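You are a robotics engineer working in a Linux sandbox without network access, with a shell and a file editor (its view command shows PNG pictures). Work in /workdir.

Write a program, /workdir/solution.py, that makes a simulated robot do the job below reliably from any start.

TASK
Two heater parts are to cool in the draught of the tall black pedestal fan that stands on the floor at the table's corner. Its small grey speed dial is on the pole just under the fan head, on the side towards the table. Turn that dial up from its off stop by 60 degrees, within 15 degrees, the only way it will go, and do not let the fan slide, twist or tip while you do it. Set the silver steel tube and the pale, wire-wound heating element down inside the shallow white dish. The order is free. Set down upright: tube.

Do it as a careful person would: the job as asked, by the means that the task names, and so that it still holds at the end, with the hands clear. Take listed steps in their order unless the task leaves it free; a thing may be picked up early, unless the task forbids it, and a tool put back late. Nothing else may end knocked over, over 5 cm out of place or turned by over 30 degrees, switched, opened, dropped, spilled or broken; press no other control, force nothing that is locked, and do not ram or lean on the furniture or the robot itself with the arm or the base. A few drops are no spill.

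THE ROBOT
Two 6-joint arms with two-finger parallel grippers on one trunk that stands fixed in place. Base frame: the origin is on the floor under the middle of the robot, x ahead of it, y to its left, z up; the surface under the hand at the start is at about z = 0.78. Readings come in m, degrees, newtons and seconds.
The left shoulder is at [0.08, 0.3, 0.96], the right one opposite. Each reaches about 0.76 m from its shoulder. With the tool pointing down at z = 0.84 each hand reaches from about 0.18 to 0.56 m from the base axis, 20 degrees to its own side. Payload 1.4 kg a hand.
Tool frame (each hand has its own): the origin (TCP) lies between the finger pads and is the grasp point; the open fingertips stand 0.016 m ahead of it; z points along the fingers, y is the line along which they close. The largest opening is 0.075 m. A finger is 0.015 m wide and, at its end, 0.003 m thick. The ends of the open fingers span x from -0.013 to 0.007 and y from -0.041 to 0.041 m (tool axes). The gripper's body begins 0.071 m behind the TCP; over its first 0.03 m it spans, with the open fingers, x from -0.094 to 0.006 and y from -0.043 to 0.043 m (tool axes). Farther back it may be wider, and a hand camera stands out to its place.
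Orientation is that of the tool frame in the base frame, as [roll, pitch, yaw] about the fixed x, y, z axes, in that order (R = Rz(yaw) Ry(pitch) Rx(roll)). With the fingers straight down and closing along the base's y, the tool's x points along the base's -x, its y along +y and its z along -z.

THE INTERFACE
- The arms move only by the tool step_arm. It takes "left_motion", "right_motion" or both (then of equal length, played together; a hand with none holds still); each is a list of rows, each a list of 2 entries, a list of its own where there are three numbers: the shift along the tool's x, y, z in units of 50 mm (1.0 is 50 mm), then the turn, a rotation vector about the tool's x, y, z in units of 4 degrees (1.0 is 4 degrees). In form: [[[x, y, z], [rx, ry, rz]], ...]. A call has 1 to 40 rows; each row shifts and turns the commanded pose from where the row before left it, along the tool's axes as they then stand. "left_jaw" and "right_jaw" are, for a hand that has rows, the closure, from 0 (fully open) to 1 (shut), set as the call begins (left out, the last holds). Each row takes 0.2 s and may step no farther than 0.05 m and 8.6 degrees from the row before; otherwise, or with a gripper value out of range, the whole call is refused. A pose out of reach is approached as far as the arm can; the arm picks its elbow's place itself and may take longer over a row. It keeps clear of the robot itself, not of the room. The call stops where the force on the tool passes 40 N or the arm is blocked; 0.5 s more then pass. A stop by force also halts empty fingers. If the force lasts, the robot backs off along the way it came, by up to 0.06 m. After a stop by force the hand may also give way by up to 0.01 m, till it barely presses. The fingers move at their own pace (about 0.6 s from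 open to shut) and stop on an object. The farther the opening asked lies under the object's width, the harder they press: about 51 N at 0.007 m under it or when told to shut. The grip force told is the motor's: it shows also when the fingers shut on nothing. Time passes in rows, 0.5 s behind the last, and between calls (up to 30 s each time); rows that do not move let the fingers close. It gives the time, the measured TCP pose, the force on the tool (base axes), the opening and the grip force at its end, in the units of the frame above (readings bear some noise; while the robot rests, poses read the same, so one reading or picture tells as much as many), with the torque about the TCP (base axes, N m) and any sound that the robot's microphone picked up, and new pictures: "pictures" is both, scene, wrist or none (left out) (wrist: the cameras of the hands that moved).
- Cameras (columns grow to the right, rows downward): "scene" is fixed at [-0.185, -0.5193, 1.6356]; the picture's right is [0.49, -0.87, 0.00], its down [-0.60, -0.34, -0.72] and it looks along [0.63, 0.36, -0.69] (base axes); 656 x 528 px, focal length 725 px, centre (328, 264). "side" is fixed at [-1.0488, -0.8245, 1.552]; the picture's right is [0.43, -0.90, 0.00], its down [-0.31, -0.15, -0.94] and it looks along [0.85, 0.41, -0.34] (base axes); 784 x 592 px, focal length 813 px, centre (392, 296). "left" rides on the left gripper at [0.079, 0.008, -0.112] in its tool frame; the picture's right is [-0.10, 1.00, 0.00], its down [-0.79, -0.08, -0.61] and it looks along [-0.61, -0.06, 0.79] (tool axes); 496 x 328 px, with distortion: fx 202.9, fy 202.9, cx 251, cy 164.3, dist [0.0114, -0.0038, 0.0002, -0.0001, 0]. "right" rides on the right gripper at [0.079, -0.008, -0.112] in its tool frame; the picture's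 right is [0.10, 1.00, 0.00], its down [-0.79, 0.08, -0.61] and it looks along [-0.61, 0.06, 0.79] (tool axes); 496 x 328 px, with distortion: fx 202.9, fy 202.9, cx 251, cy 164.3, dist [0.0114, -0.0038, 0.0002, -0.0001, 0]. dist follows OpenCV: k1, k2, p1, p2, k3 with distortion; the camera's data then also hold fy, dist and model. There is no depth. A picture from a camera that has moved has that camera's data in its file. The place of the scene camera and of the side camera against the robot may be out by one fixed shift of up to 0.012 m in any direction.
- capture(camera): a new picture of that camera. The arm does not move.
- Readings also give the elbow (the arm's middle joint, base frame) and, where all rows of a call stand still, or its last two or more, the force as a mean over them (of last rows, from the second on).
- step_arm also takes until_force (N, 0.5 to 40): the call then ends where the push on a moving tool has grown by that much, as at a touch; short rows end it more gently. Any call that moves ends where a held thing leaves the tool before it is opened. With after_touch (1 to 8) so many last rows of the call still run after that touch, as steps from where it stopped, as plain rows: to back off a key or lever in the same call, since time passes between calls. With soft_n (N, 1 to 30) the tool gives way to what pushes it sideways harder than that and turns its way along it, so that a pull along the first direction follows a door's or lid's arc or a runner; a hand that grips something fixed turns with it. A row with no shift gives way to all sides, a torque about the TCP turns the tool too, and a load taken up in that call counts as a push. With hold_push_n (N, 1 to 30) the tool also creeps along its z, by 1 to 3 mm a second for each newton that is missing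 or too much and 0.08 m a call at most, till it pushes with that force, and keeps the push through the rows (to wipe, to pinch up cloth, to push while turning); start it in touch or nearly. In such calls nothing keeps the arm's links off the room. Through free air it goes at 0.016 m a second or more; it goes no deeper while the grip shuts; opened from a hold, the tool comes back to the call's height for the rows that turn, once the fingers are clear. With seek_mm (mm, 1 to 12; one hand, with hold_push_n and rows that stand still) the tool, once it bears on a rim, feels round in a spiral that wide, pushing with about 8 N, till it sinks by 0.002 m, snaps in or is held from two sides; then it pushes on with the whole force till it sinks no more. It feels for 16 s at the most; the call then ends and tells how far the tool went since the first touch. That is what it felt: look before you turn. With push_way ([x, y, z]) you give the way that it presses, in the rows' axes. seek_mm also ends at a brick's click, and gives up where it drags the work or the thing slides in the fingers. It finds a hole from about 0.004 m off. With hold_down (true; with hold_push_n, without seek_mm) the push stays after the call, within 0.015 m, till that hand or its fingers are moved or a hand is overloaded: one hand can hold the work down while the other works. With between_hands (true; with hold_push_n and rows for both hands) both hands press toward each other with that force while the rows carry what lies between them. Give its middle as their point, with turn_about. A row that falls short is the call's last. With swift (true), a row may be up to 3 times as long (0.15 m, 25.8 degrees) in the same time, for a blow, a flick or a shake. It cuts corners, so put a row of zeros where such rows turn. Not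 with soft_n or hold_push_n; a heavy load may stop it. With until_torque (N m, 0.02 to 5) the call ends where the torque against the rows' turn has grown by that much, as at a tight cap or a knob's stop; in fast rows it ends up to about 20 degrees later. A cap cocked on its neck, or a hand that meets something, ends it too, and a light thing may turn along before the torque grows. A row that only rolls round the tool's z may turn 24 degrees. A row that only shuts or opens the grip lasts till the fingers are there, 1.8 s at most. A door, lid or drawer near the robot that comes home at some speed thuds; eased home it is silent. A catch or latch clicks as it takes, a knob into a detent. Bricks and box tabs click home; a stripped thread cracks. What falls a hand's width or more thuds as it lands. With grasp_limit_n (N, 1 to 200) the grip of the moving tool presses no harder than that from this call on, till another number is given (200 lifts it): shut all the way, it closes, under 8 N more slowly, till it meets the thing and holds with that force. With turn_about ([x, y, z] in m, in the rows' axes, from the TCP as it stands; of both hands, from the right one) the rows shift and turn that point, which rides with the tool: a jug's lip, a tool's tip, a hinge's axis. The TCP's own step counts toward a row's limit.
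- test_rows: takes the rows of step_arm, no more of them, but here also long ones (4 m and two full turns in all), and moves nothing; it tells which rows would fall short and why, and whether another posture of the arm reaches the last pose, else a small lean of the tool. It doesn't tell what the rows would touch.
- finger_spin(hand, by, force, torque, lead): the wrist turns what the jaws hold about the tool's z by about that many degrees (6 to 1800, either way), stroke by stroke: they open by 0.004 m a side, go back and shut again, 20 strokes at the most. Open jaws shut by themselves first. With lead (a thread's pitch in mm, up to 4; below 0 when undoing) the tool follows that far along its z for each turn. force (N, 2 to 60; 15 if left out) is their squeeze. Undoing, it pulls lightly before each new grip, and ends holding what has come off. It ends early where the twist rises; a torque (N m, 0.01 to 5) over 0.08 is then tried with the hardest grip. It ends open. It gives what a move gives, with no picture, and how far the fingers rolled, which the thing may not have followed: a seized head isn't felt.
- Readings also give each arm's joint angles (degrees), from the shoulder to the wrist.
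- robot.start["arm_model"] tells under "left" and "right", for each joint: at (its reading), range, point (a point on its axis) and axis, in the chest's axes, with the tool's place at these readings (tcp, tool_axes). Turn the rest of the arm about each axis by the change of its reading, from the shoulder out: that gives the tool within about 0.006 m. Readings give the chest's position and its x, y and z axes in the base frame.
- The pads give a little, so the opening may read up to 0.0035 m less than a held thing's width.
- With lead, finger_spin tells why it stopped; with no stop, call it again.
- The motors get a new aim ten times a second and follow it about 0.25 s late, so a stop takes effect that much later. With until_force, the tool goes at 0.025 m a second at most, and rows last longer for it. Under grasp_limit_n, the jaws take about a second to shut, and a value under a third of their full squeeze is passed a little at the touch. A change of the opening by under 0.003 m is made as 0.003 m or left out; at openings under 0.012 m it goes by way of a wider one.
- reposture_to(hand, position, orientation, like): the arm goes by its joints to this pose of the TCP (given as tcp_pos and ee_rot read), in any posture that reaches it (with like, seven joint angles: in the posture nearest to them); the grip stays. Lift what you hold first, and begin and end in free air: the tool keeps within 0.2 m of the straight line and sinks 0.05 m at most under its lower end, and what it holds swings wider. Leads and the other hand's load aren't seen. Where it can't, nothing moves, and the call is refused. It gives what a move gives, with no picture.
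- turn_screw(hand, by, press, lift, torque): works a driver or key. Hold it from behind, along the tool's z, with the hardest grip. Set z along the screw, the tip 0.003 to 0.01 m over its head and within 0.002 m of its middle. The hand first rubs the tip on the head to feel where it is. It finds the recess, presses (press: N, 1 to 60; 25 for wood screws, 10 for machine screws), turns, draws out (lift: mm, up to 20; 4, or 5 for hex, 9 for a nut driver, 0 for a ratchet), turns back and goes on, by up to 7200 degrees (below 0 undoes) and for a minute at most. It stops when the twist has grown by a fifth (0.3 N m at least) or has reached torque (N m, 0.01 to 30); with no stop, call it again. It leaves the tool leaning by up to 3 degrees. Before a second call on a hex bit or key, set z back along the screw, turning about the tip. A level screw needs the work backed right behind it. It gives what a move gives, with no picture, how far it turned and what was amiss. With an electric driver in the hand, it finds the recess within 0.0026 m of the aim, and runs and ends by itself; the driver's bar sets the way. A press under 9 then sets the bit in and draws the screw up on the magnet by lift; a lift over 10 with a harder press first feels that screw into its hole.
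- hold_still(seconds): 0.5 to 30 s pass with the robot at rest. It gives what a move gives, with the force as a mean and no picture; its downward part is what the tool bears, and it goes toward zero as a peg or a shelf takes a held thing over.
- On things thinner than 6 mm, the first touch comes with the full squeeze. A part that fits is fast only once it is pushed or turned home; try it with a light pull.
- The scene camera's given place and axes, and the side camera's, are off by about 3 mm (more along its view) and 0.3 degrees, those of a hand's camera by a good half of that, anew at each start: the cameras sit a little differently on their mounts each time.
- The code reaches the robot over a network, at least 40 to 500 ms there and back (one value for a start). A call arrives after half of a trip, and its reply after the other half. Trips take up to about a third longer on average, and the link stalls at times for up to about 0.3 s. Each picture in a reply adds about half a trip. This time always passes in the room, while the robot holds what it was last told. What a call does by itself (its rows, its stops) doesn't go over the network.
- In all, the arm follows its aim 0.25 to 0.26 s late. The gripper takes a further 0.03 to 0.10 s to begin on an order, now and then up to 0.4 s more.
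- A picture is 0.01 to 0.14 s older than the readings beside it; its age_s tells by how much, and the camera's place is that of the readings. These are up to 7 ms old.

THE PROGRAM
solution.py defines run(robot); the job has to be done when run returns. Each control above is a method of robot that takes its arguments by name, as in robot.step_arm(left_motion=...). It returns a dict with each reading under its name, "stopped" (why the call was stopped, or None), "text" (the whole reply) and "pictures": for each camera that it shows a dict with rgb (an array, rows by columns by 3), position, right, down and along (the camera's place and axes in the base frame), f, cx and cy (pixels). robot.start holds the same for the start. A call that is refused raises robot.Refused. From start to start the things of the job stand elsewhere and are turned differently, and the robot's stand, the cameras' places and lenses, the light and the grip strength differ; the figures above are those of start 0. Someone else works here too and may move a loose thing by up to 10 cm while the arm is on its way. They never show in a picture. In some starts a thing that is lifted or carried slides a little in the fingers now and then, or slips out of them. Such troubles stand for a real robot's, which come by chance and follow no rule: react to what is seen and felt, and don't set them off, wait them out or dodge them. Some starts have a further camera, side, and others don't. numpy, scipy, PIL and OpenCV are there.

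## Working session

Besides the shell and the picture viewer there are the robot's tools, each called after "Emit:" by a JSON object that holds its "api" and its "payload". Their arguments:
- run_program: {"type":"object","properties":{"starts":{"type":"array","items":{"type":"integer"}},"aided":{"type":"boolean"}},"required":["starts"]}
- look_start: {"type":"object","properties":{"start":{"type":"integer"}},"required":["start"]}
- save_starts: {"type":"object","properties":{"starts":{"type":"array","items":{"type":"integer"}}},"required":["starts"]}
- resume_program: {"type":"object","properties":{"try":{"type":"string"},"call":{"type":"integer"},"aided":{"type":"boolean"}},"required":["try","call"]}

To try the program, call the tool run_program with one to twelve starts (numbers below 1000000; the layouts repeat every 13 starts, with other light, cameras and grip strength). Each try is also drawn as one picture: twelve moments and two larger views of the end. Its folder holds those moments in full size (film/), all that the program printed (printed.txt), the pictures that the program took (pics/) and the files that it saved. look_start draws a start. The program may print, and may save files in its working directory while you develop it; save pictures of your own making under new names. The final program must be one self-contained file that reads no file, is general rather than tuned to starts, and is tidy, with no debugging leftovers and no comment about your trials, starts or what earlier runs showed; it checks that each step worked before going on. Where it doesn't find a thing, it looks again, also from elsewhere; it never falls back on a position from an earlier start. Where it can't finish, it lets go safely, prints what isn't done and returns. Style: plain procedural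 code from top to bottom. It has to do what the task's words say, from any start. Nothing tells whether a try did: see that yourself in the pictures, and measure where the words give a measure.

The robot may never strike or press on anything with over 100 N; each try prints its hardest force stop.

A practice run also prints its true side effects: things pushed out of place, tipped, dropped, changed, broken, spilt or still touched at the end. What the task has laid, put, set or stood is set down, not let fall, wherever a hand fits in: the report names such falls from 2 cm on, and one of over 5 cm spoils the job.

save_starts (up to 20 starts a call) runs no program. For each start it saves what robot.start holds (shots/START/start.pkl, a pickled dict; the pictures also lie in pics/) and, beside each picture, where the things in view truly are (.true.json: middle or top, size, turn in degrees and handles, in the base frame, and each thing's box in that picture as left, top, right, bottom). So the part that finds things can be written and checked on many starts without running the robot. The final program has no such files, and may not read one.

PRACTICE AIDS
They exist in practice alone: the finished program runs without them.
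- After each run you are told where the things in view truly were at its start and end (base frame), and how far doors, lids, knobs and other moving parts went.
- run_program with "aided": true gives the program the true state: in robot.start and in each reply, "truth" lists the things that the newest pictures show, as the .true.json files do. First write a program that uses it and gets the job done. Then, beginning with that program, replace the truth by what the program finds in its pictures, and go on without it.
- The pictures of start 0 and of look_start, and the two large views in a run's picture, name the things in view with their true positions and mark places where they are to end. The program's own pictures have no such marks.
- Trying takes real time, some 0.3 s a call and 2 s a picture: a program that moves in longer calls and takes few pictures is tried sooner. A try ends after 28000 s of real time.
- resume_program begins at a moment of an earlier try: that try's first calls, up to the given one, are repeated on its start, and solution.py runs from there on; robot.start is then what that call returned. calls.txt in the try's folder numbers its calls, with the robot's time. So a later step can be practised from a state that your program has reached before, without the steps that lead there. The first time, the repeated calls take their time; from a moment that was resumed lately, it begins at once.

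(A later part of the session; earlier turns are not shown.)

```bash
cd /workdir; cat src/p4.py src/p5.py src/p6.py src/p9.py
```

```text
# ---------------------------------------------------------------- the dial
# The cage leaves no room in front of the dial, so the hand takes it by the rim from the side and swings round its axis.

DIAL_TURN, DIAL_STROKE, DIAL_OPENING = 60, 22, 0.044


def dial_grip(job, side, swing, back=0.0):
    """The tool at the dial's rim, swung the way that turns it up; side 1 is the side of the OFF mark."""
    level = frame(turn(Z, -17 * side) @ np.array([-X, side * Z, side * Y]).T, [DIAL_OUT + 0.002, -side * (back + 0.001), 0])
    return place(job, "fan") @ frame(turn(X, -np.asarray(swing)), DIAL_Z * Z) @ level


def choose_dial_grip(job):
    """The hand, the side and the middle angle of the stroke that has the most room."""
    options, swings = [], np.arange(-25, 26, 2.5)
    for hand in HANDS:
        for side in (1, -1):
            poses = np.array([dial_grip(job, side, swings, back) for back in (0, 0.04, 0.08)])
            free, q = leeway(job, hand, poses, DIAL_OPENING)
            worth = (free + 0.0002 * np.minimum(joint_margin(q), 20)).min(0) - 0.003 * np.abs(q[0, :, 4]) / 45
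            options += [(worth[i - 4:i + 5].min(), hand, side, swings[i]) for i in range(4, len(swings) - 4)]
    return max(options)


def watch_fan(job, hand):
    """Look at the fan with a hand's camera. Returns the picture, or None if the fan was not recognised in it."""
    views = photograph(job, hand)
    belief, _, tally = align(job["belief"], views, ["fan"], job["known"])
    found, visible = tally["fan"]
    debug("fan", tally["fan"].round(), belief[0][SLOT["fan"]], belief[0][SLOT[hand]][:12].round(1))
    if found < max(12, 0.4 * visible):
        return None
    job["belief"] = belief
    return views[0]


def go_to_dial_view(job, hand, side, room):
    """Bring the camera to where it sees the face of the dial."""
    fan, knob = place(job, "fan"), np.array([DIAL_OUT, 0, DIAL_Z])
    offsets = job["rng"].uniform([0.02, 0.05, -0.12], [0.13, 0.24, 0.14], (12000, 3)) * [1, -side, 1]
    merits = np.log(offsets[:, 0] / (offsets ** 2).sum(1)) + 3 * offsets[:, 2]
    posture = solve_joints(hand, dial_grip(job, side, 0, 0.05))
    return go_to_view(job, hand, carry(fan, knob[None]), carry(fan, knob + offsets), merits, room, posture)


def pointer_angle(job, view):
    """The angle from OFF at which a bright line best matches the dial's face, and how well it does (up to 1)."""
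    eye, face = eyes_of(job["belief"][0], view, "fan"), DIAL_OUT + DIAL_HALF + 0.0011
    disc = project(view, eye, facing(lathe(*[(r, face) for r in np.arange(0.002, 0.0101, 0.0005)]), DIAL_Z))
    angles, line = np.arange(-15, 196), beads([face, -0.002, 0], [face, -0.0105, 0], 12)
    lines = project(view, eye, carry(frame(turn(X, -angles), DIAL_Z * Z), line))
    patterns = np.exp(-((disc - lines[:, :, None]) ** 2).sum(-1) / 2).sum(1)
    u, v = (disc - disc.mean(0)).T
    shading = np.linalg.qr(np.c_[np.ones(len(disc)), u, v, u * u, u * v, v * v])[0]
    seen, patterns = (unit(a - a @ shading @ shading.T) for a in (sample(view["image"], disc).mean(-1), patterns))
    return angles[np.argmax(patterns @ seen)], (patterns @ seen).max()


def read_dial(job, hand, side):
    """The dial's angle as its pointer shows it, or None."""
    for _ in range(4):
        view = watch_fan(job, hand) if go_to_dial_view(job, hand, side, 0.015) else None
        if view is not None:
            angle, sureness = pointer_angle(job, view)
            debug("pointer", angle, sureness)
            if sureness > 0.55:
                return angle
    return None


def stroke_dial(job, hand, side, middle, degrees):
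    """Turn the dial by this much in short strokes. Returns how much of it the hand has made with a good grip."""
    count = int(np.ceil(abs(1.04 * degrees) / DIAL_STROKE))
    swings = middle + np.linspace(-0.52, 0.52, 9) * degrees / count
    if not travel(job, hand, dial_grip(job, side, swings[0], 0.08), 0.01):
        return 0
    for back in (0.035, 0):
        if watch_fan(job, hand) is None or glide(job, hand, dial_grip(job, side, swings[0], back), 0.04):
            glide(job, hand, dial_grip(job, side, swings[0], 0.08))
            return 0
    watch_fan(job, hand)
    made, swing = 0, swings[0]
    for _ in range(count):
        if swing != swings[0] and follow(job, hand, dial_grip(job, side, swings[::-1][1:]), 0.04):
            break
        swing = swings[0]
        settle(job, hand, dial_grip(job, side, swing))
        set_jaws(job, hand, 0, 6, grasp_limit_n=30)
        debug("shut", job=job, hand=hand, goal=dial_grip(job, side, swing))
        held = abs(opening_of(job, hand) - 2 * DIAL_RADIUS) < 0.005
        if held:
            held, swing = not follow(job, hand, dial_grip(job, side, swings[1:]), 0.03), swings[-1]
        debug("swung", job=job, hand=hand, goal=dial_grip(job, side, swing))
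        set_jaws(job, hand, DIAL_OPENING)
        if not held:
            break
        made += degrees / count
    glide(job, hand, dial_grip(job, side, swing, 0.08), 0.05)
    return made


def turn_dial(job):
    """Returns what is amiss, or None."""
    worth, hand, side, middle = choose_dial_grip(job)
    if worth < -0.02:
        return "no hand reaches the dial"
    set_jaws(job, hand, DIAL_OPENING, 1)
    if not any(go_to_dial_view(job, hand, side, 0.035) and watch_fan(job, hand) for _ in range(4)):
        return "the dial was not found"
    angle = 0
    for _ in range(5):
        clicks = job["clicks"]
        made = stroke_dial(job, hand, side, choose_dial_grip(job)[3], DIAL_TURN - angle)
        seen, in_detent = read_dial(job, hand, side), job["clicks"] > clicks
        if seen is None and not in_detent:
            return "the dial's pointer could not be read"
        angle = angle + made if seen is None else seen
        if abs(angle - DIAL_TURN) < (20 if in_detent else 7):
            return None
    return f"the dial stands at about {angle:.0f} degrees"
# ---------------------------------------------------------------- choosing the grips and the spots
# A step takes a part to the dish, or to a spot on the bench where it can be gripped better. Six numbers from -1 to 1
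# choose how: the tool's tilt, the grip's place along the part, the side that the tool comes from, the spot's x, y, yaw.

PART_WIDTH = {"element": 0.028, "tube": 2 * TUBE_RADIUS}
TAKE_ROOM, LEAVE_ROOM, HOVER, GRIP_FORCE = 0.028, 0.02, 0.07, 25
MARGINS = {"fan": (0.012, 0.05), "bench": (0.005, 0.035), "dish": (0.002, 0.025), "element": (0.004, 0.035), "tube": (0.005, 0.04)}


def grip_of(name, choice):
    """The tool's pose in the part's frame."""
    tilt, along, side = 70 * choice[..., 0], choice[..., 1:2], 180 * choice[..., 2]
    if name == "tube":
        return frame(turn(Z, side) @ turn(Y, 180 - tilt), (0.064 + 0.018 * along) * Z)
    return frame(turn(Z, 180 * np.round(side / 180)) @ turn(Y, 180 - tilt), 0.03 * along * X + 0.022 * Z)


def spot_of(job, goal, choice):
    x, y, yaw = np.moveaxis(choice[..., 3:], -1, 0)
    if goal == "dish":
        return place(job, goal) @ flat(0.07 * x, 0.05 * y, 180 * yaw, DISH_FLOOR)
    return place(job, goal) @ flat(0.35 + 0.27 * x, 0.1 * y - 0.18, 180 * yaw, 0)


def backed(pose, metres):
    """The tool drawn back from a pose, between straight up and along its fingers."""
    return shift(metres * unit(Z - pose[..., :3, 2])) @ pose


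def strains(job, hand, steps, choices):
    """For each row of choices, how tight each of its margins is: 0 is ample, 1 is the least that will do."""
    def strain(margin, least, ample):
        return np.maximum(ample - margin, 0) / (ample - least)

    def room_from(other, centres, radii):
        return gap(object_obstacles(other, np.eye(4), 0), carry(inverse(where[other]), centres), radii)

    where, rows = {name: place(job, name) for name in job["known"]}, []
    for index, ((name, goal), choice) in enumerate(zip(steps, np.swapaxes(choices, 0, 1))):
        in_hand, others = index == 0 and name == job["held"], [other for other in where if other != name]
        grip, spot, balls = job["grip"] if in_hand else grip_of(name, choice), spot_of(job, goal, choice), thing_balls(name)
        for pose, room, back in [(spot @ grip, LEAVE_ROOM, 0.05)] + [(where[name] @ grip, TAKE_ROOM, 0.07)] * (not in_hand):
            poses = np.array([pose, shift(HOVER * Z) @ pose, backed(pose, back)])
            q, margin = reach_margin(job, hand, poses)
            centres, radii = body_balls(hand, q, PART_WIDTH[name] + room)
            fingertips = np.linalg.norm(centres - poses[..., None, :3, 3], axis=-1, keepdims=True) < 0.045
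            rows += [strain(margin.min(0), 5, 35), strain(gap(own_body(job, hand), centres, radii).min(0), 0, 0.04)]
            for other in others:
                points = centres + 0.025 * Z * fingertips if other == "bench" else centres
                rows.append(strain(room_from(other, points, radii).min(0), *MARGINS[other]))
        for other in [other for other in others if other in THINGS and other != goal]:
            rows.append(strain(room_from(other, carry(spot, balls[:, :3]), balls[:, 3]), *MARGINS[other]))
        walls = wall_gap(inverse(where["dish"]) @ spot, name)
        rows += [strain(walls, 0.004, 0.028) if goal == "dish" else strain(-walls, 0, 0.05), 0.7 * np.abs(choice[:, 1])]
        where[name] = spot
    return np.transpose(rows)


def choose(job, hand, steps, seed=None, rounds=50):
    """Breed the best choices for these steps. Returns their cost, their tightest strain, and themselves."""
    rng = job["rng"]
    brood = rng.uniform(-1, 1, (600, len(steps), 6)) if seed is None else seed[None]
    pool, costs = brood[:0], np.zeros(0)
    for niche in np.linspace(0.9 if seed is None else 0, -0.3, rounds):
        pool, costs = np.concatenate([pool, brood]), np.r_[costs, (strains(job, hand, steps, brood) ** 3).sum(1)]
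        pool, costs = pool[np.argsort(costs)[:200]], np.sort(costs)[:200]
        outdone = np.tril(np.abs(pool[:, None] - pool).max((2, 3)) < niche, -1).any(1)
        pool, costs = pool[~outdone][:24], costs[~outdone][:24]
        parents = np.where(rng.random((200, len(steps))) < 0.15, *rng.integers(len(pool), size=(2, 200, 1)))
        sizes = np.exp(rng.uniform(-4, 0.3, (200, len(steps), 1))) * (rng.random((200, len(steps), 6)) < 0.4)
        brood = pool[parents, np.arange(len(steps))] + sizes * rng.normal(size=sizes.shape)
        brood[..., 2::3] = (brood[..., 2::3] + 1) % 2 - 1
        brood = brood.clip(-1, 1)
    return costs[0], strains(job, hand, steps, pool[:1]).max(), pool[0]


def plan_steps(job, hand, parts):
    """The steps and choices that get these parts, or else one of them, into the dish with the most room; None if there
    is too little."""
    direct = [[(name, "dish") for name in order] for order in sorted({tuple(parts), tuple(parts[::-1])})]
    plans = []
    for options in (direct, [[(name, "bench")] + steps for name in parts for steps in direct]):
        for steps in options:
            cost, tightest, choices = choose(job, hand, steps)
            debug("plan", steps, round(cost, 2), round(tightest, 2), choices.round(2).tolist())
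            plans.append((cost + 0.8 * len(steps) + 0.3 * (steps[-1][0] == "element"), tightest, steps, choices))
        cost, tightest, steps, choices = min(plans, key=lambda plan: plan[0] + 5 * (plan[1] > 1))
        if tightest < 0.85:
            break
    if tightest < 1.1:
        return steps, choices
    return None if len(parts) == 1 else plan_steps(job, hand, parts[:1]) or plan_steps(job, hand, parts[1:])
# ---------------------------------------------------------------- taking a part and setting it down


def near(a, b, metres, degrees):
    distance, angle = apart(a, b)
    return distance < metres and angle < degrees


def holding(job, hand):
    """Whether the part is still between the fingers. One that has slipped out must be searched for."""
    name = job["held"]
    if name is not None and abs(opening_of(job, hand) - PART_WIDTH[name]) > 0.008:
        debug("dropped", job=job, hand=hand)
        below = values_of(tool_pose(job, hand) @ inverse(job["grip"]))
        job["held"], job["belief"] = None, assume(job["belief"], SLOT[name], below, FRESH[name])
        forget(job, name)
    return job["held"] is not None


def take(job, hand, name, grip):
    """Grip a part and lift it. Returns whether it hangs in the fingers."""
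    planned, opening = place(job, name) @ grip, PART_WIDTH[name] + TAKE_ROOM
    if not travel(job, hand, backed(planned, 0.07), opening=opening):
        return False
    for back in (0.035, 0):
        seen = name in look(job, hand, [name])
        goal = place(job, name) @ grip
        debug("take", back, seen, job=job, hand=hand, goal=goal)
        if not seen or not near(goal, planned, 0.02, 10) or settle(job, hand, backed(goal, back), 0.003) > 0.007:
            break
    else:
        set_jaws(job, hand, 0, 7, grasp_limit_n=GRIP_FORCE)
        debug("shut", job=job, hand=hand, goal=goal)
        if abs(opening_of(job, hand) - PART_WIDTH[name]) < 0.006:
            job["held"], job["grip"] = name, inverse(place(job, name)) @ tool_pose(job, hand)
            job["set down"].discard(name)
            glide(job, hand, shift(HOVER * Z) @ goal, 0.05)
            debug("lifted", job=job, hand=hand, goal=goal)
            return holding(job, hand)
        set_jaws(job, hand, opening)
    glide(job, hand, backed(planned, 0.07), 0.05)
    forget(job, name)
    return False


def lower_to_touch(job, hand, goal):
    """Lower the held part in short steps until it bears on something, which is early if it has slid in the fingers;
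    then ease off. Returns whether it does."""
    height, lag = (tool_pose(job, hand) - goal)[2, 3], 0
    for _ in range(16):
        aim = min(height - 0.009, 0.045)
        stopped = glide(job, hand, shift(aim * Z) @ goal, 0.03)
        height = (tool_pose(job, hand) - goal)[2, 3]
        debug("down", round(aim * 1000), job=job, hand=hand, goal=goal)
        lag = lag + height - aim if height - aim > 0.004 else 0
        if stopped or not holding(job, hand) or height < -0.02:
            break
        if lag > 0.005 + min(max(height - 0.004, 0), 0.006):
            send(job, hand, shift((lag - 0.003) * Z) @ job["command"][hand][None])
            return True
    return False


def let_go(job, hand):
    name, values = job["held"], values_of(tool_pose(job, hand) @ inverse(job["grip"]))
    values[3:] = TABLE_Z + DISH_FLOOR * (wall_gap(inverse(place(job, "dish")) @ pose_of(values), name) > -0.02), 0, 0
    job["held"], job["belief"] = None, assume(job["belief"], SLOT[name], values, FRESH[name])
    job["set down"].add(name)
    set_jaws(job, hand, PART_WIDTH[name] + LEAVE_ROOM, 4)
    debug("open", job=job, hand=hand)
    glide(job, hand, backed(tool_pose(job, hand), 0.06), 0.04)


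def put(job, hand, steps, choices):
    """Carry the held part to its spot, watching the dish, and set it down; failing that, where it was taken."""
    name, origin, touching = steps[0][0], place(job, steps[0][0]), False
    for attempt in range(14):
        dish = place(job, "dish")
        look(job, hand, ["dish"], "both")
        if job["held"] is None:
            return
        moved = "dish" not in job["known"] or not near(dish, place(job, "dish"), 0.012, 6)
        if touching and (attempt > 9 or not moved):
            break
        if touching:
            glide(job, hand, shift(HOVER * Z) @ tool_pose(job, hand), 0.05)
        if moved and attempt < 9:
            look_down_at(job, hand, place(job, "dish")[:3, 3], THINGS)
            find_things(job, hand)
        if not holding(job, hand):
            return
        spot = origin
        if "dish" in job["known"] and attempt < 9:
            if attempt == 0 or strains(job, hand, steps, choices[None]).max() > 0.95:
                _, tightest, choices = choose(job, hand, steps, choices, 15)
                if tightest > 1.1:
                    _, tightest, choices = choose(job, hand, steps)
                debug("spot", tightest, choices.round(2).tolist())
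            if strains(job, hand, steps, choices[None]).max() < 1.2:
                spot = spot_of(job, steps[0][1], choices[0])
        goal = spot @ job["grip"]
        debug("put", attempt, job=job, hand=hand, goal=goal)
        touching = near(shift(HOVER * Z) @ goal, tool_pose(job, hand), 0.025, 15) and lower_to_touch(job, hand, goal)
        if not touching and holding(job, hand):
            low = (goal - tool_pose(job, hand))[2, 3] + HOVER
            if low > 0.02:
                glide(job, hand, shift(low * Z) @ tool_pose(job, hand), 0.05)
            travel(job, hand, shift(HOVER * Z) @ goal, 0.008, 0.1)
    else:
        lower_to_touch(job, hand, shift((origin @ job["grip"] - tool_pose(job, hand))[2, 3] * Z) @ tool_pose(job, hand))
    if holding(job, hand):
        let_go(job, hand)


def in_dish(job, name):
    if name not in job["known"] or "dish" not in job["known"]:
        return False
    pose = inverse(place(job, "dish")) @ place(job, name)
    return wall_gap(pose, name) > -0.004 and pose[2, 2] > 0.98 and pose[2, 3] < DISH_FLOOR + 0.005


def move_parts(job):
    """Set both parts down in the dish, and see them there."""
    hand, doubts = nearest_hand(carry(place(job, "bench"), np.array([[0.3, -0.18, 0]]))[0]), 0
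    for _ in range(14):
        find_things(job, hand)
        if "dish" not in job["known"]:
            return
        look_down_at(job, hand, place(job, "dish")[:3, 3], THINGS)
        if missing(job):
            continue
        parts = [name for name in PARTS if name in job["known"] and not (in_dish(job, name) and name in job["set down"])]
        if not parts or doubts > 1:
            return
        plan = plan_steps(job, hand, parts)
        if plan is None:
            doubts += 1
            for name in parts:
                forget(job, name)
        elif take(job, hand, plan[0][0][0], grip_of(plan[0][0][0], plan[1][0])):
            put(job, hand, *plan)


# ---------------------------------------------------------------- the job


def withdraw(job, hand):
    home = shift(0.05 * Z) @ read_pose(job["robot"].start, hand)
    rise(job, hand)
    if leeway(job, hand, home[None], opening_of(job, hand))[0][0] > 0.04:
        travel(job, hand, home)


def do_job(job):
    """Returns a list of what is not done. The dial comes last, so that no hand works near the running fan."""
    if not find_room(job):
        return ["the bench and the fan were not found"]
    move_parts(job)
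    hand = choose_dial_grip(job)[1]
    amiss = turn_dial(job)
    withdraw(job, hand)
    move_parts(job)
    return [amiss] * bool(amiss) + [f"the {name} is not in the dish" for name in PARTS if not in_dish(job, name)]
def debug(*a, job=None, hand=None, goal=None):
    if job is not None:
        r = job["reply"]
        a += ("t", r["t"], r["stopped"], "F", r[hand + "_contact_force"], "w", r[hand + "_width"], r[hand + "_finger_force"], r.get("heard", ""))
        if goal is not None:
            now = tool_pose(job, hand)
            a += ("off", ((now[:3, 3] - goal[:3, 3]) * 1000).round(1), round(float(apart(goal, now)[1]), 1))
    print(*a, file=open("debug.txt", "a"))
```

```bash
cd /workdir/dev; cat ex.py build.py; python build.py; ls /workdir/runs | tail -5
```

```text
import sys; sys.path.insert(0,'/workdir/dev')
from tv import *
import traceback
class Rec:
    """logs calls, and the belief after each look"""
    def __init__(s,robot):
        s.r=robot; s.start=robot.start; s.Refused=robot.Refused; s.log=[('start',{},robot.start)]; s.looks=[]
    def __getattr__(s,n):
        f=getattr(s.r,n)
        def g(**k):
            r=f(**k); s.log.append((n,k,r)); return r
        return g
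    def save(s):
        pickle.dump(s.log,open('log.pkl','wb')); pickle.dump(s.looks,open('looks.pkl','wb'))
def instrument(nodside=False):
    study0=main.study
    def study(job,views,wanted=()):
        R=job['robot']; before={k:v for k,v in job.items() if k not in('robot','reply')}; before=pickle.loads(pickle.dumps(before))
        out=study0(job,views,wanted); st=job['belief'][0]
        R.looks.append(dict(call=len(R.log)-1,before=before,state=st,known=list(job['known']),held=job['held'],wanted=list(wanted),seen=out))
        T=truth(job['reply'].get('truth',[])); s=''
        for k in THINGS:
            if k in T and k in job['known']:
                c=carry(place(job,k),np.array([[0,0,{'tube':.0475,'element':.0155,'dish':.017}[k]]]))[0]
                s+=' %s %s'%(k[:2],((c-T[k]['centre'])*1000).round().astype(int).tolist())
        debug('LOOK',len(R.looks)-1,'call',len(R.log)-1,'t',job['reply']['t'],'seen',[n[:2] for n in out],s)
        return out
    main.study=study
import glob
s='\n\n'.join(open(f).read().strip('\n')+'\n' for f in sorted(glob.glob('/workdir/src/p*.py')))
open('/workdir/dev/main.py','w').write(s)
011_start3
011_start4
011_start5
011_start7
011_start8
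```

Emit:
{"api": "run_program", "payload": {"starts": [3,7,10,11,12,20], "aided": true}}

```text
start 3: the program ran to its end; ended at 321 s after 102 calls; force stops 0; side effects: none; picture: runs/012_start3/film.png
truly, at the start (base frame, m): second line fan speed dial middle [0.623, 0.16, 0.955], turned to 0.0 degrees (shut 0.0, open 180.0); returned heating element middle [0.313, -0.29, 0.795], turned -155.0 degrees; counting dish top [0.57, -0.314, 0.784], turned 52.0 degrees; sample heater tube middle [0.41, -0.373, 0.827], turned -169.0 degrees; counting dish middle [0.57, -0.314, 0.797], turned 52.0 degrees
truly, at the end (base frame, m): second line fan speed dial middle [0.623, 0.16, 0.955], turned to 60.1 degrees (shut 0.0, open 180.0); returned heating element middle [0.553, -0.336, 0.799], turned 143.0 degrees; counting dish top [0.57, -0.314, 0.784], turned 52.0 degrees; sample heater tube middle [0.583, -0.268, 0.831], turned -50.0 degrees; counting dish middle [0.57, -0.314, 0.797], turned 52.0 degrees
truly, parts that move: second line fan speed dial turns from 0 (shut) to 180 (open) degrees: 0 at the start, 0 to 60.4 on the way, 60.1 at the end; second line fan rotor turns from 0 (shut) to 360 (open) degrees: -0 at the start, -0 to 107430 on the way, 107430 at the end; second line fan head turns from -12 (shut) to 16 (open) degrees: 0.1 at the start, 0.1 to 0.5 on the way, 0.5 at the end
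[]

start 7: the program ran to its end; ended at 234 s after 80 calls; force stops 0; side effects: none; picture: runs/012_start7/film.png
truly, at the start (base frame, m): second line fan speed dial middle [0.723, 0.16, 0.955], turned to 0.0 degrees (shut 0.0, open 180.0); returned heating element middle [0.564, -0.289, 0.795], turned 65.0 degrees; counting dish top [0.752, -0.4, 0.784], turned 34.0 degrees; sample heater tube middle [0.477, -0.392, 0.827], turned -32.0 degrees; counting dish middle [0.752, -0.4, 0.797], turned 34.0 degrees
truly, at the end (base frame, m): second line fan speed dial middle [0.723, 0.16, 0.955], turned to 60.0 degrees (shut 0.0, open 180.0); returned heating element middle [0.745, -0.415, 0.799], turned -12.0 degrees; counting dish top [0.752, -0.4, 0.784], turned 34.0 degrees; sample heater tube middle [0.773, -0.361, 0.831], turned 19.0 degrees; counting dish middle [0.752, -0.4, 0.797], turned 34.0 degrees
truly, parts that move: second line fan speed dial turns from 0 (shut) to 180 (open) degrees: 0 at the start, 0 to 62.5 on the way, 60 at the end; second line fan head turns from -12 (shut) to 16 (open) degrees: 0.1 at the start, 0.1 to 0.6 on the way, 0.6 at the end; second line fan rotor turns from 0 (shut) to 360 (open) degrees: -0 at the start, -0 to 107264 on the way, 107264 at the end
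[]

start 10: the program ran to its end; ended at 275 s after 85 calls; force stops 0; side effects: tube sample tipped; tube sample was dropped, not set down; sample heater tube was let fall 10 cm into its place; picture: runs/012_start10/film.png
truly, at the start (base frame, m): second line fan speed dial middle [0.623, 0.16, 0.955], turned to 0.0 degrees (shut 0.0, open 180.0); returned heating element middle [0.348, -0.253, 0.795], turned 82.0 degrees; counting dish top [0.553, -0.425, 0.784], turned 8.0 degrees; sample heater tube middle [0.517, -0.268, 0.827], turned -56.0 degrees; counting dish middle [0.553, -0.425, 0.797], turned 8.0 degrees
truly, at the end (base frame, m): second line fan speed dial middle [0.623, 0.16, 0.955], turned to 60.1 degrees (shut 0.0, open 180.0); returned heating element middle [0.539, -0.428, 0.799], turned -38.0 degrees; counting dish top [0.553, -0.425, 0.784], turned 8.0 degrees; sample heater tube middle [0.631, -0.291, 0.799], turned -80.0 degrees; counting dish middle [0.553, -0.425, 0.797], turned 8.0 degrees
truly, parts that move: second line fan speed dial turns from 0 (shut) to 180 (open) degrees: 0 at the start, 0 to 61.6 on the way, 60.1 at the end; second line fan rotor turns from 0 (shut) to 360 (open) degrees: -0 at the start, -0 to 115638 on the way, 115638 at the end; second line fan head turns from -12 (shut) to 16 (open) degrees: 0.1 at the start, 0.1 to 0.6 on the way, 0.6 at the end
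['the tube is not in the dish']

start 11: the program ran to its end; ended at 275 s after 84 calls; force stops 0; side effects: none; picture: runs/012_start11/film.png
truly, at the start (base frame, m): second line fan speed dial middle [0.623, 0.06, 0.955], turned to 0.0 degrees (shut 0.0, open 180.0); returned heating element middle [0.436, -0.466, 0.795], turned 31.0 degrees; counting dish top [0.655, -0.44, 0.784], turned 7.0 degrees; sample heater tube middle [0.315, -0.493, 0.827], turned 134.0 degrees; counting dish middle [0.655, -0.44, 0.797], turned 7.0 degrees
truly, at the end (base frame, m): second line fan speed dial middle [0.623, 0.06, 0.955], turned to 60.1 degrees (shut 0.0, open 180.0); returned heating element middle [0.656, -0.433, 0.799], turned -2.0 degrees; counting dish top [0.655, -0.439, 0.784], turned 7.0 degrees; sample heater tube middle [0.614, -0.478, 0.831], turned -168.0 degrees; counting dish middle [0.655, -0.439, 0.797], turned 7.0 degrees; second line fan rotor middle [0.7, -0.074, 1.167], turned to 176317.0 degrees (shut 0.0, open 360.0); second line fan head middle [0.691, -0.058, 1.167], turned to 0.7 degrees (shut -12.0, open 16.0)
truly, parts that move: second line fan speed dial turns from 0 (shut) to 180 (open) degrees: 0 at the start, 0 to 61.5 on the way, 60.1 at the end; second line fan rotor turns from 0 (shut) to 360 (open) degrees: -0 at the start, -0 to 176317 on the way, 176317 at the end; second line fan head turns from -12 (shut) to 16 (open) degrees: 0.1 at the start, 0.1 to 0.7 on the way, 0.7 at the end
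[]

start 12: the program ran to its end; ended at 239 s after 77 calls; force stops 0; side effects: none; picture: runs/012_start12/film.png
truly, at the start (base frame, m): second line fan speed dial middle [0.773, 0.31, 0.955], turned to 0.0 degrees (shut 0.0, open 180.0); returned heating element middle [0.562, -0.087, 0.795], turned -167.0 degrees; counting dish top [0.76, -0.25, 0.784], turned -99.0 degrees; sample heater tube middle [0.531, -0.153, 0.827], turned -27.0 degrees; counting dish middle [0.76, -0.25, 0.797], turned -99.0 degrees
truly, at the end (base frame, m): second line fan speed dial middle [0.773, 0.31, 0.955], turned to 60.1 degrees (shut 0.0, open 180.0); returned heating element middle [0.76, -0.285, 0.799], turned 173.0 degrees; counting dish top [0.76, -0.25, 0.784], turned -99.0 degrees; sample heater tube middle [0.764, -0.202, 0.831], turned 8.0 degrees; counting dish middle [0.76, -0.25, 0.797], turned -99.0 degrees
truly, parts that move: second line fan speed dial turns from 0 (shut) to 180 (open) degrees: 0 at the start, 0 to 61.9 on the way, 60.1 at the end; second line fan head turns from -12 (shut) to 16 (open) degrees: 0.1 at the start, 0.1 to 0.6 on the way, 0.6 at the end; second line fan rotor turns from 0 (shut) to 360 (open) degrees: -0 at the start, -0 to 119144 on the way, 119144 at the end
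[]

start 20: the program ran to its end; ended at 237 s after 80 calls; force stops 0; side effects: none; picture: runs/012_start20/film.png
truly, at the start (base frame, m): second line fan speed dial middle [0.723, 0.16, 0.955], turned to 0.0 degrees (shut 0.0, open 180.0); returned heating element middle [0.564, -0.289, 0.795], turned 65.0 degrees; counting dish top [0.752, -0.4, 0.784], turned 34.0 degrees; sample heater tube middle [0.477, -0.392, 0.827], turned -32.0 degrees; counting dish middle [0.752, -0.4, 0.797], turned 34.0 degrees
truly, at the end (base frame, m): second line fan speed dial middle [0.723, 0.16, 0.955], turned to 60.1 degrees (shut 0.0, open 180.0); returned heating element middle [0.742, -0.413, 0.799], turned -13.0 degrees; counting dish top [0.752, -0.4, 0.784], turned 34.0 degrees; sample heater tube middle [0.773, -0.361, 0.831], turned 21.0 degrees; counting dish middle [0.752, -0.4, 0.797], turned 34.0 degrees
truly, parts that move: second line fan speed dial turns from 0 (shut) to 180 (open) degrees: 0 at the start, 0 to 62.1 on the way, 60.1 at the end; second line fan head turns from -12 (shut) to 16 (open) degrees: 0.1 at the start, 0.1 to 0.5 on the way, 0.5 at the end; second line fan rotor turns from 0 (shut) to 360 (open) degrees: -0 at the start, -0 to 112256 on the way, 112256 at the end
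[]
```

```bash
cd /workdir; cut -c1-260 runs/012_start10/debug.txt | grep -v "^tally\|^plan" | head -120
```

```text
find bench [ 0.257 -0.2   -0.003  0.78  -0.003 -0.005] 92 [156. 185.] 1.0 [84, 90, 86, 92, 80]
find fan [  0.603   0.204 -59.882  -0.     -0.012   0.001] 240 [403. 507.] 1.0 [239, 240, 196, 137, 212, 201, 136]
LOOK 0 call 0 t 0.0 seen ['be', 'fa'] 
find bench [ 0.257 -0.198  0.048  0.78  -0.004 -0.003] 119 [203. 249.] 1.0 [117, 118, 119, 119, 114, 106]
find fan [  0.605   0.204 -59.929   0.     -0.009   0.011] 282 [484. 635.] 1.0 [274, 282, 252, 178, 254, 226, 168, 282]
find dish [ 0.553 -0.426  7.79   0.78   0.011 -0.005] 100 [181. 265.] 1.0 [100, 100, 89, 59]
find element [ 0.348 -0.253 82.061  0.78  -0.004 -0.001] 115 [187. 240.] 0.6 [114, 115, 113, -12]
find tube [   0.517   -0.268 -142.34     0.78    -0.003    0.006] 57 [103. 153.] 1.44 [52, 57, 56, 6]
LOOK 1 call 2 t 15.3 seen ['be', 'fa', 'di', 'el', 'tu']  di [0, 0, 0] el [0, 0, 1] tu [0, 0, 0]
LOOK 2 call 4 t 49.6 seen ['be', 'fa', 'di', 'el', 'tu']  di [0, -1, 0] el [0, -1, 1] tu [0, 0, 0]
find element [ 0.347 -0.255 82.296  0.78  -0.007 -0.003] 37 [ 68. 100.] 0.79 [36, 36, 1, 1, 37]
LOOK 3 call 6 t 60.7 seen ['be', 'fa', 'el']  di [0, -1, 0] el [0, -2, 1] tu [-1, 0, 0]
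take 0.035 True t 60.7 None F [3.4, -0.7, -0.2] w 0.056 0.0  off [ -3.9 -25.   62.9] 0.8
find element [ 0.348 -0.255 81.765  0.78  -0.02  -0.04 ] 29 [57. 89.] 0.93 [29, 10, 22, -1, 29]
LOOK 4 call 8 t 65.4 seen ['be', 'fa', 'el', 'tu']  di [0, -1, 0] el [0, -2, 1] tu [-2, 0, 0]
take 0 True t 65.4 None F [-0.1, 0.4, 1.2] w 0.056 0.1  off [ -1.3 -13.9  33.2] 0.2
shut t 72.4 None F [-0.7, 0.1, 1.2] w 0.0304 21.8  off [-2.2  0.8 -1.1] 0.6
lifted t 75.1 None F [-0.3, 0.2, -2.6] w 0.0304 21.7  off [-0.7 -0.4 68.6] 0.8
LOOK 5 call 12 t 76.0 seen ['be', 'fa', 'di', 'tu']  di [0, -1, 0] el [2, -3, 0] tu [-1, 0, 0]
spot 0.39045877958282704 [[0.8, 0.06, 0.4, -0.3, -0.0, -0.26], [0.51, 0.07, -0.99, 0.64, 0.49, 0.98]]
put 0 t 76.0 None F [0.8, 0.7, -2.7] w 0.0304 22.0  off [-188.   175.1   66.1] 120.3
LOOK 6 call 14 t 84.6 seen ['be', 'fa', 'di', 'tu']  di [0, 0, 0] el [-1, 0, 2] tu [0, 0, 0]
put 1 t 84.6 None F [0.2, -0.1, 1.2] w 0.0304 21.3  off [-3.1  0.7 68.3] 0.8
down 45 t 87.8 None F [0.7, 0.0, 2.1] w 0.0304 21.9  off [ 1.1 -0.4 45.9] 0.6
down 37 t 89.2 None F [0.0, -0.2, 0.5] w 0.0304 21.9  off [ 0.1 -0.3 37.4] 0.1
down 28 t 90.7 None F [0.3, 0.1, 0.6] w 0.0304 21.7  off [ 0.1 -0.  28.9] 0.3
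down 20 t 92.2 None F [-0.1, 0.6, 2.1] w 0.0304 21.7  off [-0.   0.5 20.5] 0.6
down 11 t 93.8 None F [-0.6, -0.8, 2.0] w 0.0304 22.2  off [-0.2  0.1 10.8] 0.2
down 2 t 95.3 None F [-1.5, 0.8, 1.4] w 0.0304 22.1  off [-0.3 -0.2  1.5] 0.3
down -8 t 96.8 None F [-1.4, -0.9, 4.5] w 0.0304 22.0  off [ 3.1 -1.6 -0.2] 0.9
find dish [ 0.553 -0.425  7.912  0.78  -0.052  0.01 ] 60 [111. 167.] 1.0 [60, 26, 13, -28, 59]
LOOK 7 call 23 t 98.5 seen ['be', 'fa', 'di', 'tu']  di [0, 0, 0] el [-3, -1, 0] tu [0, 1, 0]
open t 103.2 None F [-3.1, 0.6, 1.3] w 0.0483 0.1 
LOOK 8 call 28 t 113.4 seen ['be', 'fa', 'di', 'el', 'tu']  di [0, 0, 0] el [1, 0, 0] tu [0, 0, 0]
find tube [   0.516   -0.269 -140.565    0.78     0.001   -0.002] 20 [40. 67.] 1.18 [11, 19, 20, 14, 20]
LOOK 9 call 30 t 121.0 seen ['be', 'fa', 'tu']  di [0, 0, 0] el [0, 0, 0] tu [0, 0, 0]
take 0.035 True t 121.0 None F [-0.3, -0.9, 0.3] w 0.0633 0.0  off [-14.2 -26.8  63.7] 0.8
LOOK 10 call 32 t 126.0 seen ['be', 'fa', 'tu']  di [0, -1, 0] el [0, 0, 0] tu [0, -2, 0]
take 0 True t 126.0 None F [0.1, -1.2, 1.9] w 0.0633 0.0  off [ -6.2 -13.1  32.4] 0.9
shut t 133.2 None F [-2.8, 1.0, 0.3] w 0.0374 24.5  off [-1.6 -0.8 -3.4] 0.7
lifted t 135.9 None F [0.4, 0.6, -3.1] w 0.0374 24.9  off [-0.4 -1.6 67.7] 0.3
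LOOK 11 call 37 t 136.8 seen ['be', 'fa', 'di']  di [0, 0, 0] el [0, 0, 0] tu [2, -2, 1]
spot 0.3390995564771632 [[0.47, 0.01, 0.87, 0.66, 0.52, -0.9]]
put 0 t 136.8 None F [-0.3, 0.0, -2.7] w 0.0374 24.6  off [-77.6 123.9  66.6] 12.5
lost t 140.3 stopped in row 6 (right hand): the held thing left the tool; the commanded pose is now the measured one F [1.5, 0.4, 0.7] w 0.0136 0.1 
dropped t 141.2 None F [-3.1, 1.2, -1.5] w 0.0 39.7 
LOOK 12 call 39 t 141.2 seen ['be', 'fa', 'di', 'el']  di [0, 0, 0] el [0, 1, 0]
find tube [  0.347  -0.524 -43.957   0.78   -0.068   0.021] 7 [24. 55.] 0.5 [7, -6, 7, -4, -11]
find tube [  0.347  -0.525 114.323   0.78   -0.069   0.021] 7 [23. 54.] 0.49 [7, -6, 7, -4, -11]
find tube [  0.59   -0.243 136.422   0.781  -0.069   0.021] -4 [10. 45.] 1.3 [7, -6, 7, -4, -11]
find tube [  0.59   -0.313 128.137   0.781  -0.069   0.021] -6 [ 8. 47.] 0.46 [7, -6, 7, -4, -11]
find tube [   0.57    -0.327 -147.783    0.881    2.388    2.853] -11 [ 8. 62.] 0.26 [7, -6, 7, -4, -11]
LOOK 13 call 41 t 147.3 seen ['be', 'fa', 'di', 'el']  di [0, 0, 0] el [0, 1, 0]
find tube [   0.571   -0.328 -146.524    0.881    2.388    2.851] -6 [ 6. 39.] 0.17 [-7, -7, -9, -11, -6]
find tube [   0.36    -0.206 -149.707    0.781   -0.072    0.022] -7 [22. 96.] 1.57 [-7, -7, -9, -11, -6]
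find tube [  0.363  -0.209 -57.853   0.781  -0.072   0.02 ] -7 [22. 92.] 1.58 [-7, -7, -9, -11, -6]
find tube [   0.364   -0.21  -117.778    0.781   -0.073    0.021] -9 [22. 96.] 1.57 [-7, -7, -9, -11, -6]
find tube [  0.364  -0.21  -25.248   0.781  -0.072   0.02 ] -11 [19. 89.] 1.57 [-7, -7, -9, -11, -6]
LOOK 14 call 43 t 152.8 seen ['be', 'fa', 'di', 'el']  di [0, 0, 0] el [0, 0, 0]
find tube [   0.573   -0.322 -146.637    0.881    2.388    2.851] -2 [ 8. 31.] 0.0 [-13, -11, -3, -5, -2]
find tube [   0.633   -0.255 -164.275    0.781   -0.072    0.022] -3 [23. 79.] 0.56 [-13, -11, -3, -5, -2]
find tube [   0.635   -0.255 -108.714    0.781   -0.074    0.021] -5 [21. 81.] 0.55 [-13, -11, -3, -5, -2]
find tube [ 0.853 -0.228  3.725  0.781 -0.073  0.021] -11 [ 8. 59.] 1.2 [-13, -11, -3, -5, -2]
find tube [ 0.849 -0.23  94.437  0.781 -0.073  0.021] -13 [ 8. 70.] 1.19 [-13, -11, -3, -5, -2]
LOOK 15 call 45 t 159.2 seen ['be', 'fa', 'di']  di [0, 0, 0] el [0, 0, 0]
find tube [ 0.252 -0.215  4.983  0.78  -0.075  0.021] -5 [ 26. 101.] 1.49 [-5, -6, -6, -10, -13]
find tube [  0.255  -0.221 -61.606   0.78   -0.077   0.02 ] -6 [23. 98.] 1.48 [-5, -6, -6, -10, -13]
find tube [ 0.88  -0.211 41.973  0.781 -0.076  0.023] -6 [18. 77.] 1.68 [-5, -6, -6, -10, -13]
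find tube [ 0.258 -0.224 10.011  0.78  -0.075  0.021] -10 [20. 99.] 1.47 [-5, -6, -6, -10, -13]
find tube [   0.572   -0.328 -145.929    0.881    2.388    2.849] -13 [10. 75.] 0.05 [-5, -6, -6, -10, -13]
LOOK 16 call 47 t 166.7 seen ['be', 'fa', 'di', 'el']  di [0, 0, 0] el [-1, 1, 0]
find tube [  0.593  -0.316 140.12    0.781  -0.077   0.022] -2 [15. 57.] 0.53 [-3, -2, -5, -9, -15]
find tube [ 0.593 -0.316 82.326  0.781 -0.077  0.022] -3 [14. 56.] 0.51 [-3, -2, -5, -9, -15]
find tube [ 0.912 -0.236  9.778  0.781 -0.077  0.023] -5 [12. 56.] 1.32 [-3, -2, -5, -9, -15]
find tube [   0.592   -0.251 -164.008    0.781   -0.077    0.023] -9 [18. 85.] 1.29 [-3, -2, -5, -9, -15]
find tube [   0.596   -0.326 -147.723    0.881    2.386    2.85 ] -15 [19. 78.] 0.4 [-3, -2, -5, -9, -15]
LOOK 17 call 49 t 173.6 seen ['be', 'fa', 'di', 'el']  di [0, 0, 0] el [0, 1, 0]
find tube [ 0.348 -0.528 80.359  0.78  -0.076  0.022] 11 [32. 69.] 0.41 [10, 11, -5, -4, 0]
find tube [ 0.348 -0.528 -4.339  0.78  -0.077  0.022] 10 [33. 74.] 0.41 [10, 11, -5, -4, 0]
find tube [   0.571   -0.327 -146.533    0.881    2.388    2.851] 0 [0. 0.] 0.0 [10, 11, -5, -4, 0]
find tube [ 0.632 -0.254  6.838  0.781 -0.076  0.023] -4 [13. 57.] 0.61 [10, 11, -5, -4, 0]
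find tube [  0.629  -0.248 156.98    0.781  -0.077   0.022] -5 [12. 57.] 0.62 [10, 11, -5, -4, 0]
LOOK 18 call 51 t 180.7 seen ['be', 'fa', 'di']  di [0, -1, 0] el [-1, 1, 0]
find tube [  0.347  -0.523 -50.883   0.78   -0.076   0.022] 5 [22. 55.] 0.48 [-3, -2, -16, 5, -8]
find tube [ 0.599 -0.309 83.884  0.781 -0.077  0.023] -2 [11. 43.] 0.35 [-3, -2, -16, 5, -8]
find tube [ 0.599 -0.309  1.96   0.781 -0.076  0.023] -3 [10. 40.] 0.39 [-3, -2, -16, 5, -8]
find tube [   0.572   -0.325 -144.217    0.881    2.389    2.848] -8 [19. 87.] 0.03 [-3, -2, -16, 5, -8]
find tube [   0.478   -0.212 -116.801    0.781   -0.077    0.022] -16 [12. 93.] 0.99 [-3, -2, -16, 5, -8]
LOOK 19 call 53 t 187.0 seen ['be', 'fa', 'di', 'el']  di [0, 0, 0] el [0, 1, 0]
find tube [  0.575  -0.288 109.384   0.781  -0.078   0.023] 1 [19. 59.] 0.27 [-2, 1, -3, -3, 0]
find tube [   0.571   -0.327 -146.533    0.881    2.388    2.851] 0 [0. 0.] 0.0 [-2, 1, -3, -3, 0]
find tube [  0.622  -0.245 167.776   0.781  -0.077   0.022] -2 [15. 58.] 0.43 [-2, 1, -3, -3, 0]
find tube [  0.632  -0.254 130.645   0.781  -0.078   0.022] -3 [17. 66.] 0.57 [-2, 1, -3, -3, 0]
find tube [  0.611  -0.348 -52.776   0.785  -0.076   0.022] -3 [10. 42.] 0.18 [-2, 1, -3, -3, 0]
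LOOK 20 call 55 t 193.1 seen ['be', 'fa', 'di', 'el']  di [0, 0, 0] el [0, 0, 0]
fan [ 73. 102.] [  0.6     0.2   -60.106  -0.     -0.007   0.009] [-0.  -0.   0.2 -1.  -0.1  0.7 -0.   0.4  0.4 -0.2  0.1 -0.4]
fan [46. 82.] [  0.6     0.2   -60.101  -0.     -0.006   0.009] [-0.1 -0.   0.2 -1.  -0.1  0.7 -0.1  0.2  0.3  0.3  0.1 -0.1]
fan [51. 88.] [  0.6     0.2   -60.101  -0.     -0.003   0.009] [-0.   0.   0.2 -1.1 -0.1  0.7  0.1  0.1  0.3  0.3 -0.1 -0.2]
fan [33. 72.] [  0.6     0.2   -60.101  -0.     -0.003   0.01 ] [-0.   0.   0.3 -1.  -0.1  0.7  0.1  0.1  0.2  0.4 -0.1 -0.2]
shut t 222.6 None F [-8.8, -7.0, 3.5] w 0.0273 30.9  off [ 1.1 -0.3 -0.7] 0.2
swung t 225.8 None F [1.0, 0.6, -3.7] w 0.0273 31.2  off [-0.2  0.1  0.6] 0.5
shut t 232.5 None F [-5.4, -5.0, 2.6] w 0.0273 30.4  off [-0.   0.6 -0.2] 0.2
swung t 235.8 None F [-2.4, -1.6, -3.4] w 0.0273 30.2  off [ 0.4 -0.4  0.4] 0.4
shut t 243.5 None F [-2.6, -2.0, 2.0] w 0.0273 30.0  off [0.2 1.1 0.1] 0.2
swung t 246.8 None F [0.5, -0.6, -2.5] w 0.0273 30.0 click off [0.7 0.5 0.4] 0.7
fan [67. 95.] [  0.6     0.2   -60.098  -0.      0.003   0.003] [-0.   0.   0.3 -1.  -0.1  0.7  0.   0.1  0.5 -0.   0.1 -0.3]
pointer 53 0.546671617599698
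fan [ 87. 127.] [  0.6     0.2   -60.099  -0.      0.004   0.001] [-0.   0.   0.3 -1.  -0.1  0.7 -0.   0.3  0.4 -0.1  0.1 -0.4]
pointer 64 0.7543562039016126
find tube [ 0.347 -0.523 -3.662  0.78  -0.073  0.019] 4 [16. 40.] 0.54 [4, -19, -3, -3, -1]
find tube [   0.57    -0.328 -146.378    0.881    2.388    2.851] -1 [ 4. 15.] 0.0 [4, -19, -3, -3, -1]
find tube [   0.623   -0.245 -129.591    0.781   -0.073    0.019] -3 [15. 57.] 0.51 [4, -19, -3, -3, -1]
find tube [  0.623  -0.245 -32.958   0.781  -0.074   0.02 ] -3 [15. 60.] 0.46 [4, -19, -3, -3, -1]
find tube [  0.664  -0.279 -27.043   0.781  -0.074   0.02 ] -19 [ 9. 59.] 0.05 [4, -19, -3, -3, -1]
LOOK 21 call 85 t 274.6 seen ['be', 'fa', 'di', 'el']  di [0, -1, 0] el [1, 0, 0]
```

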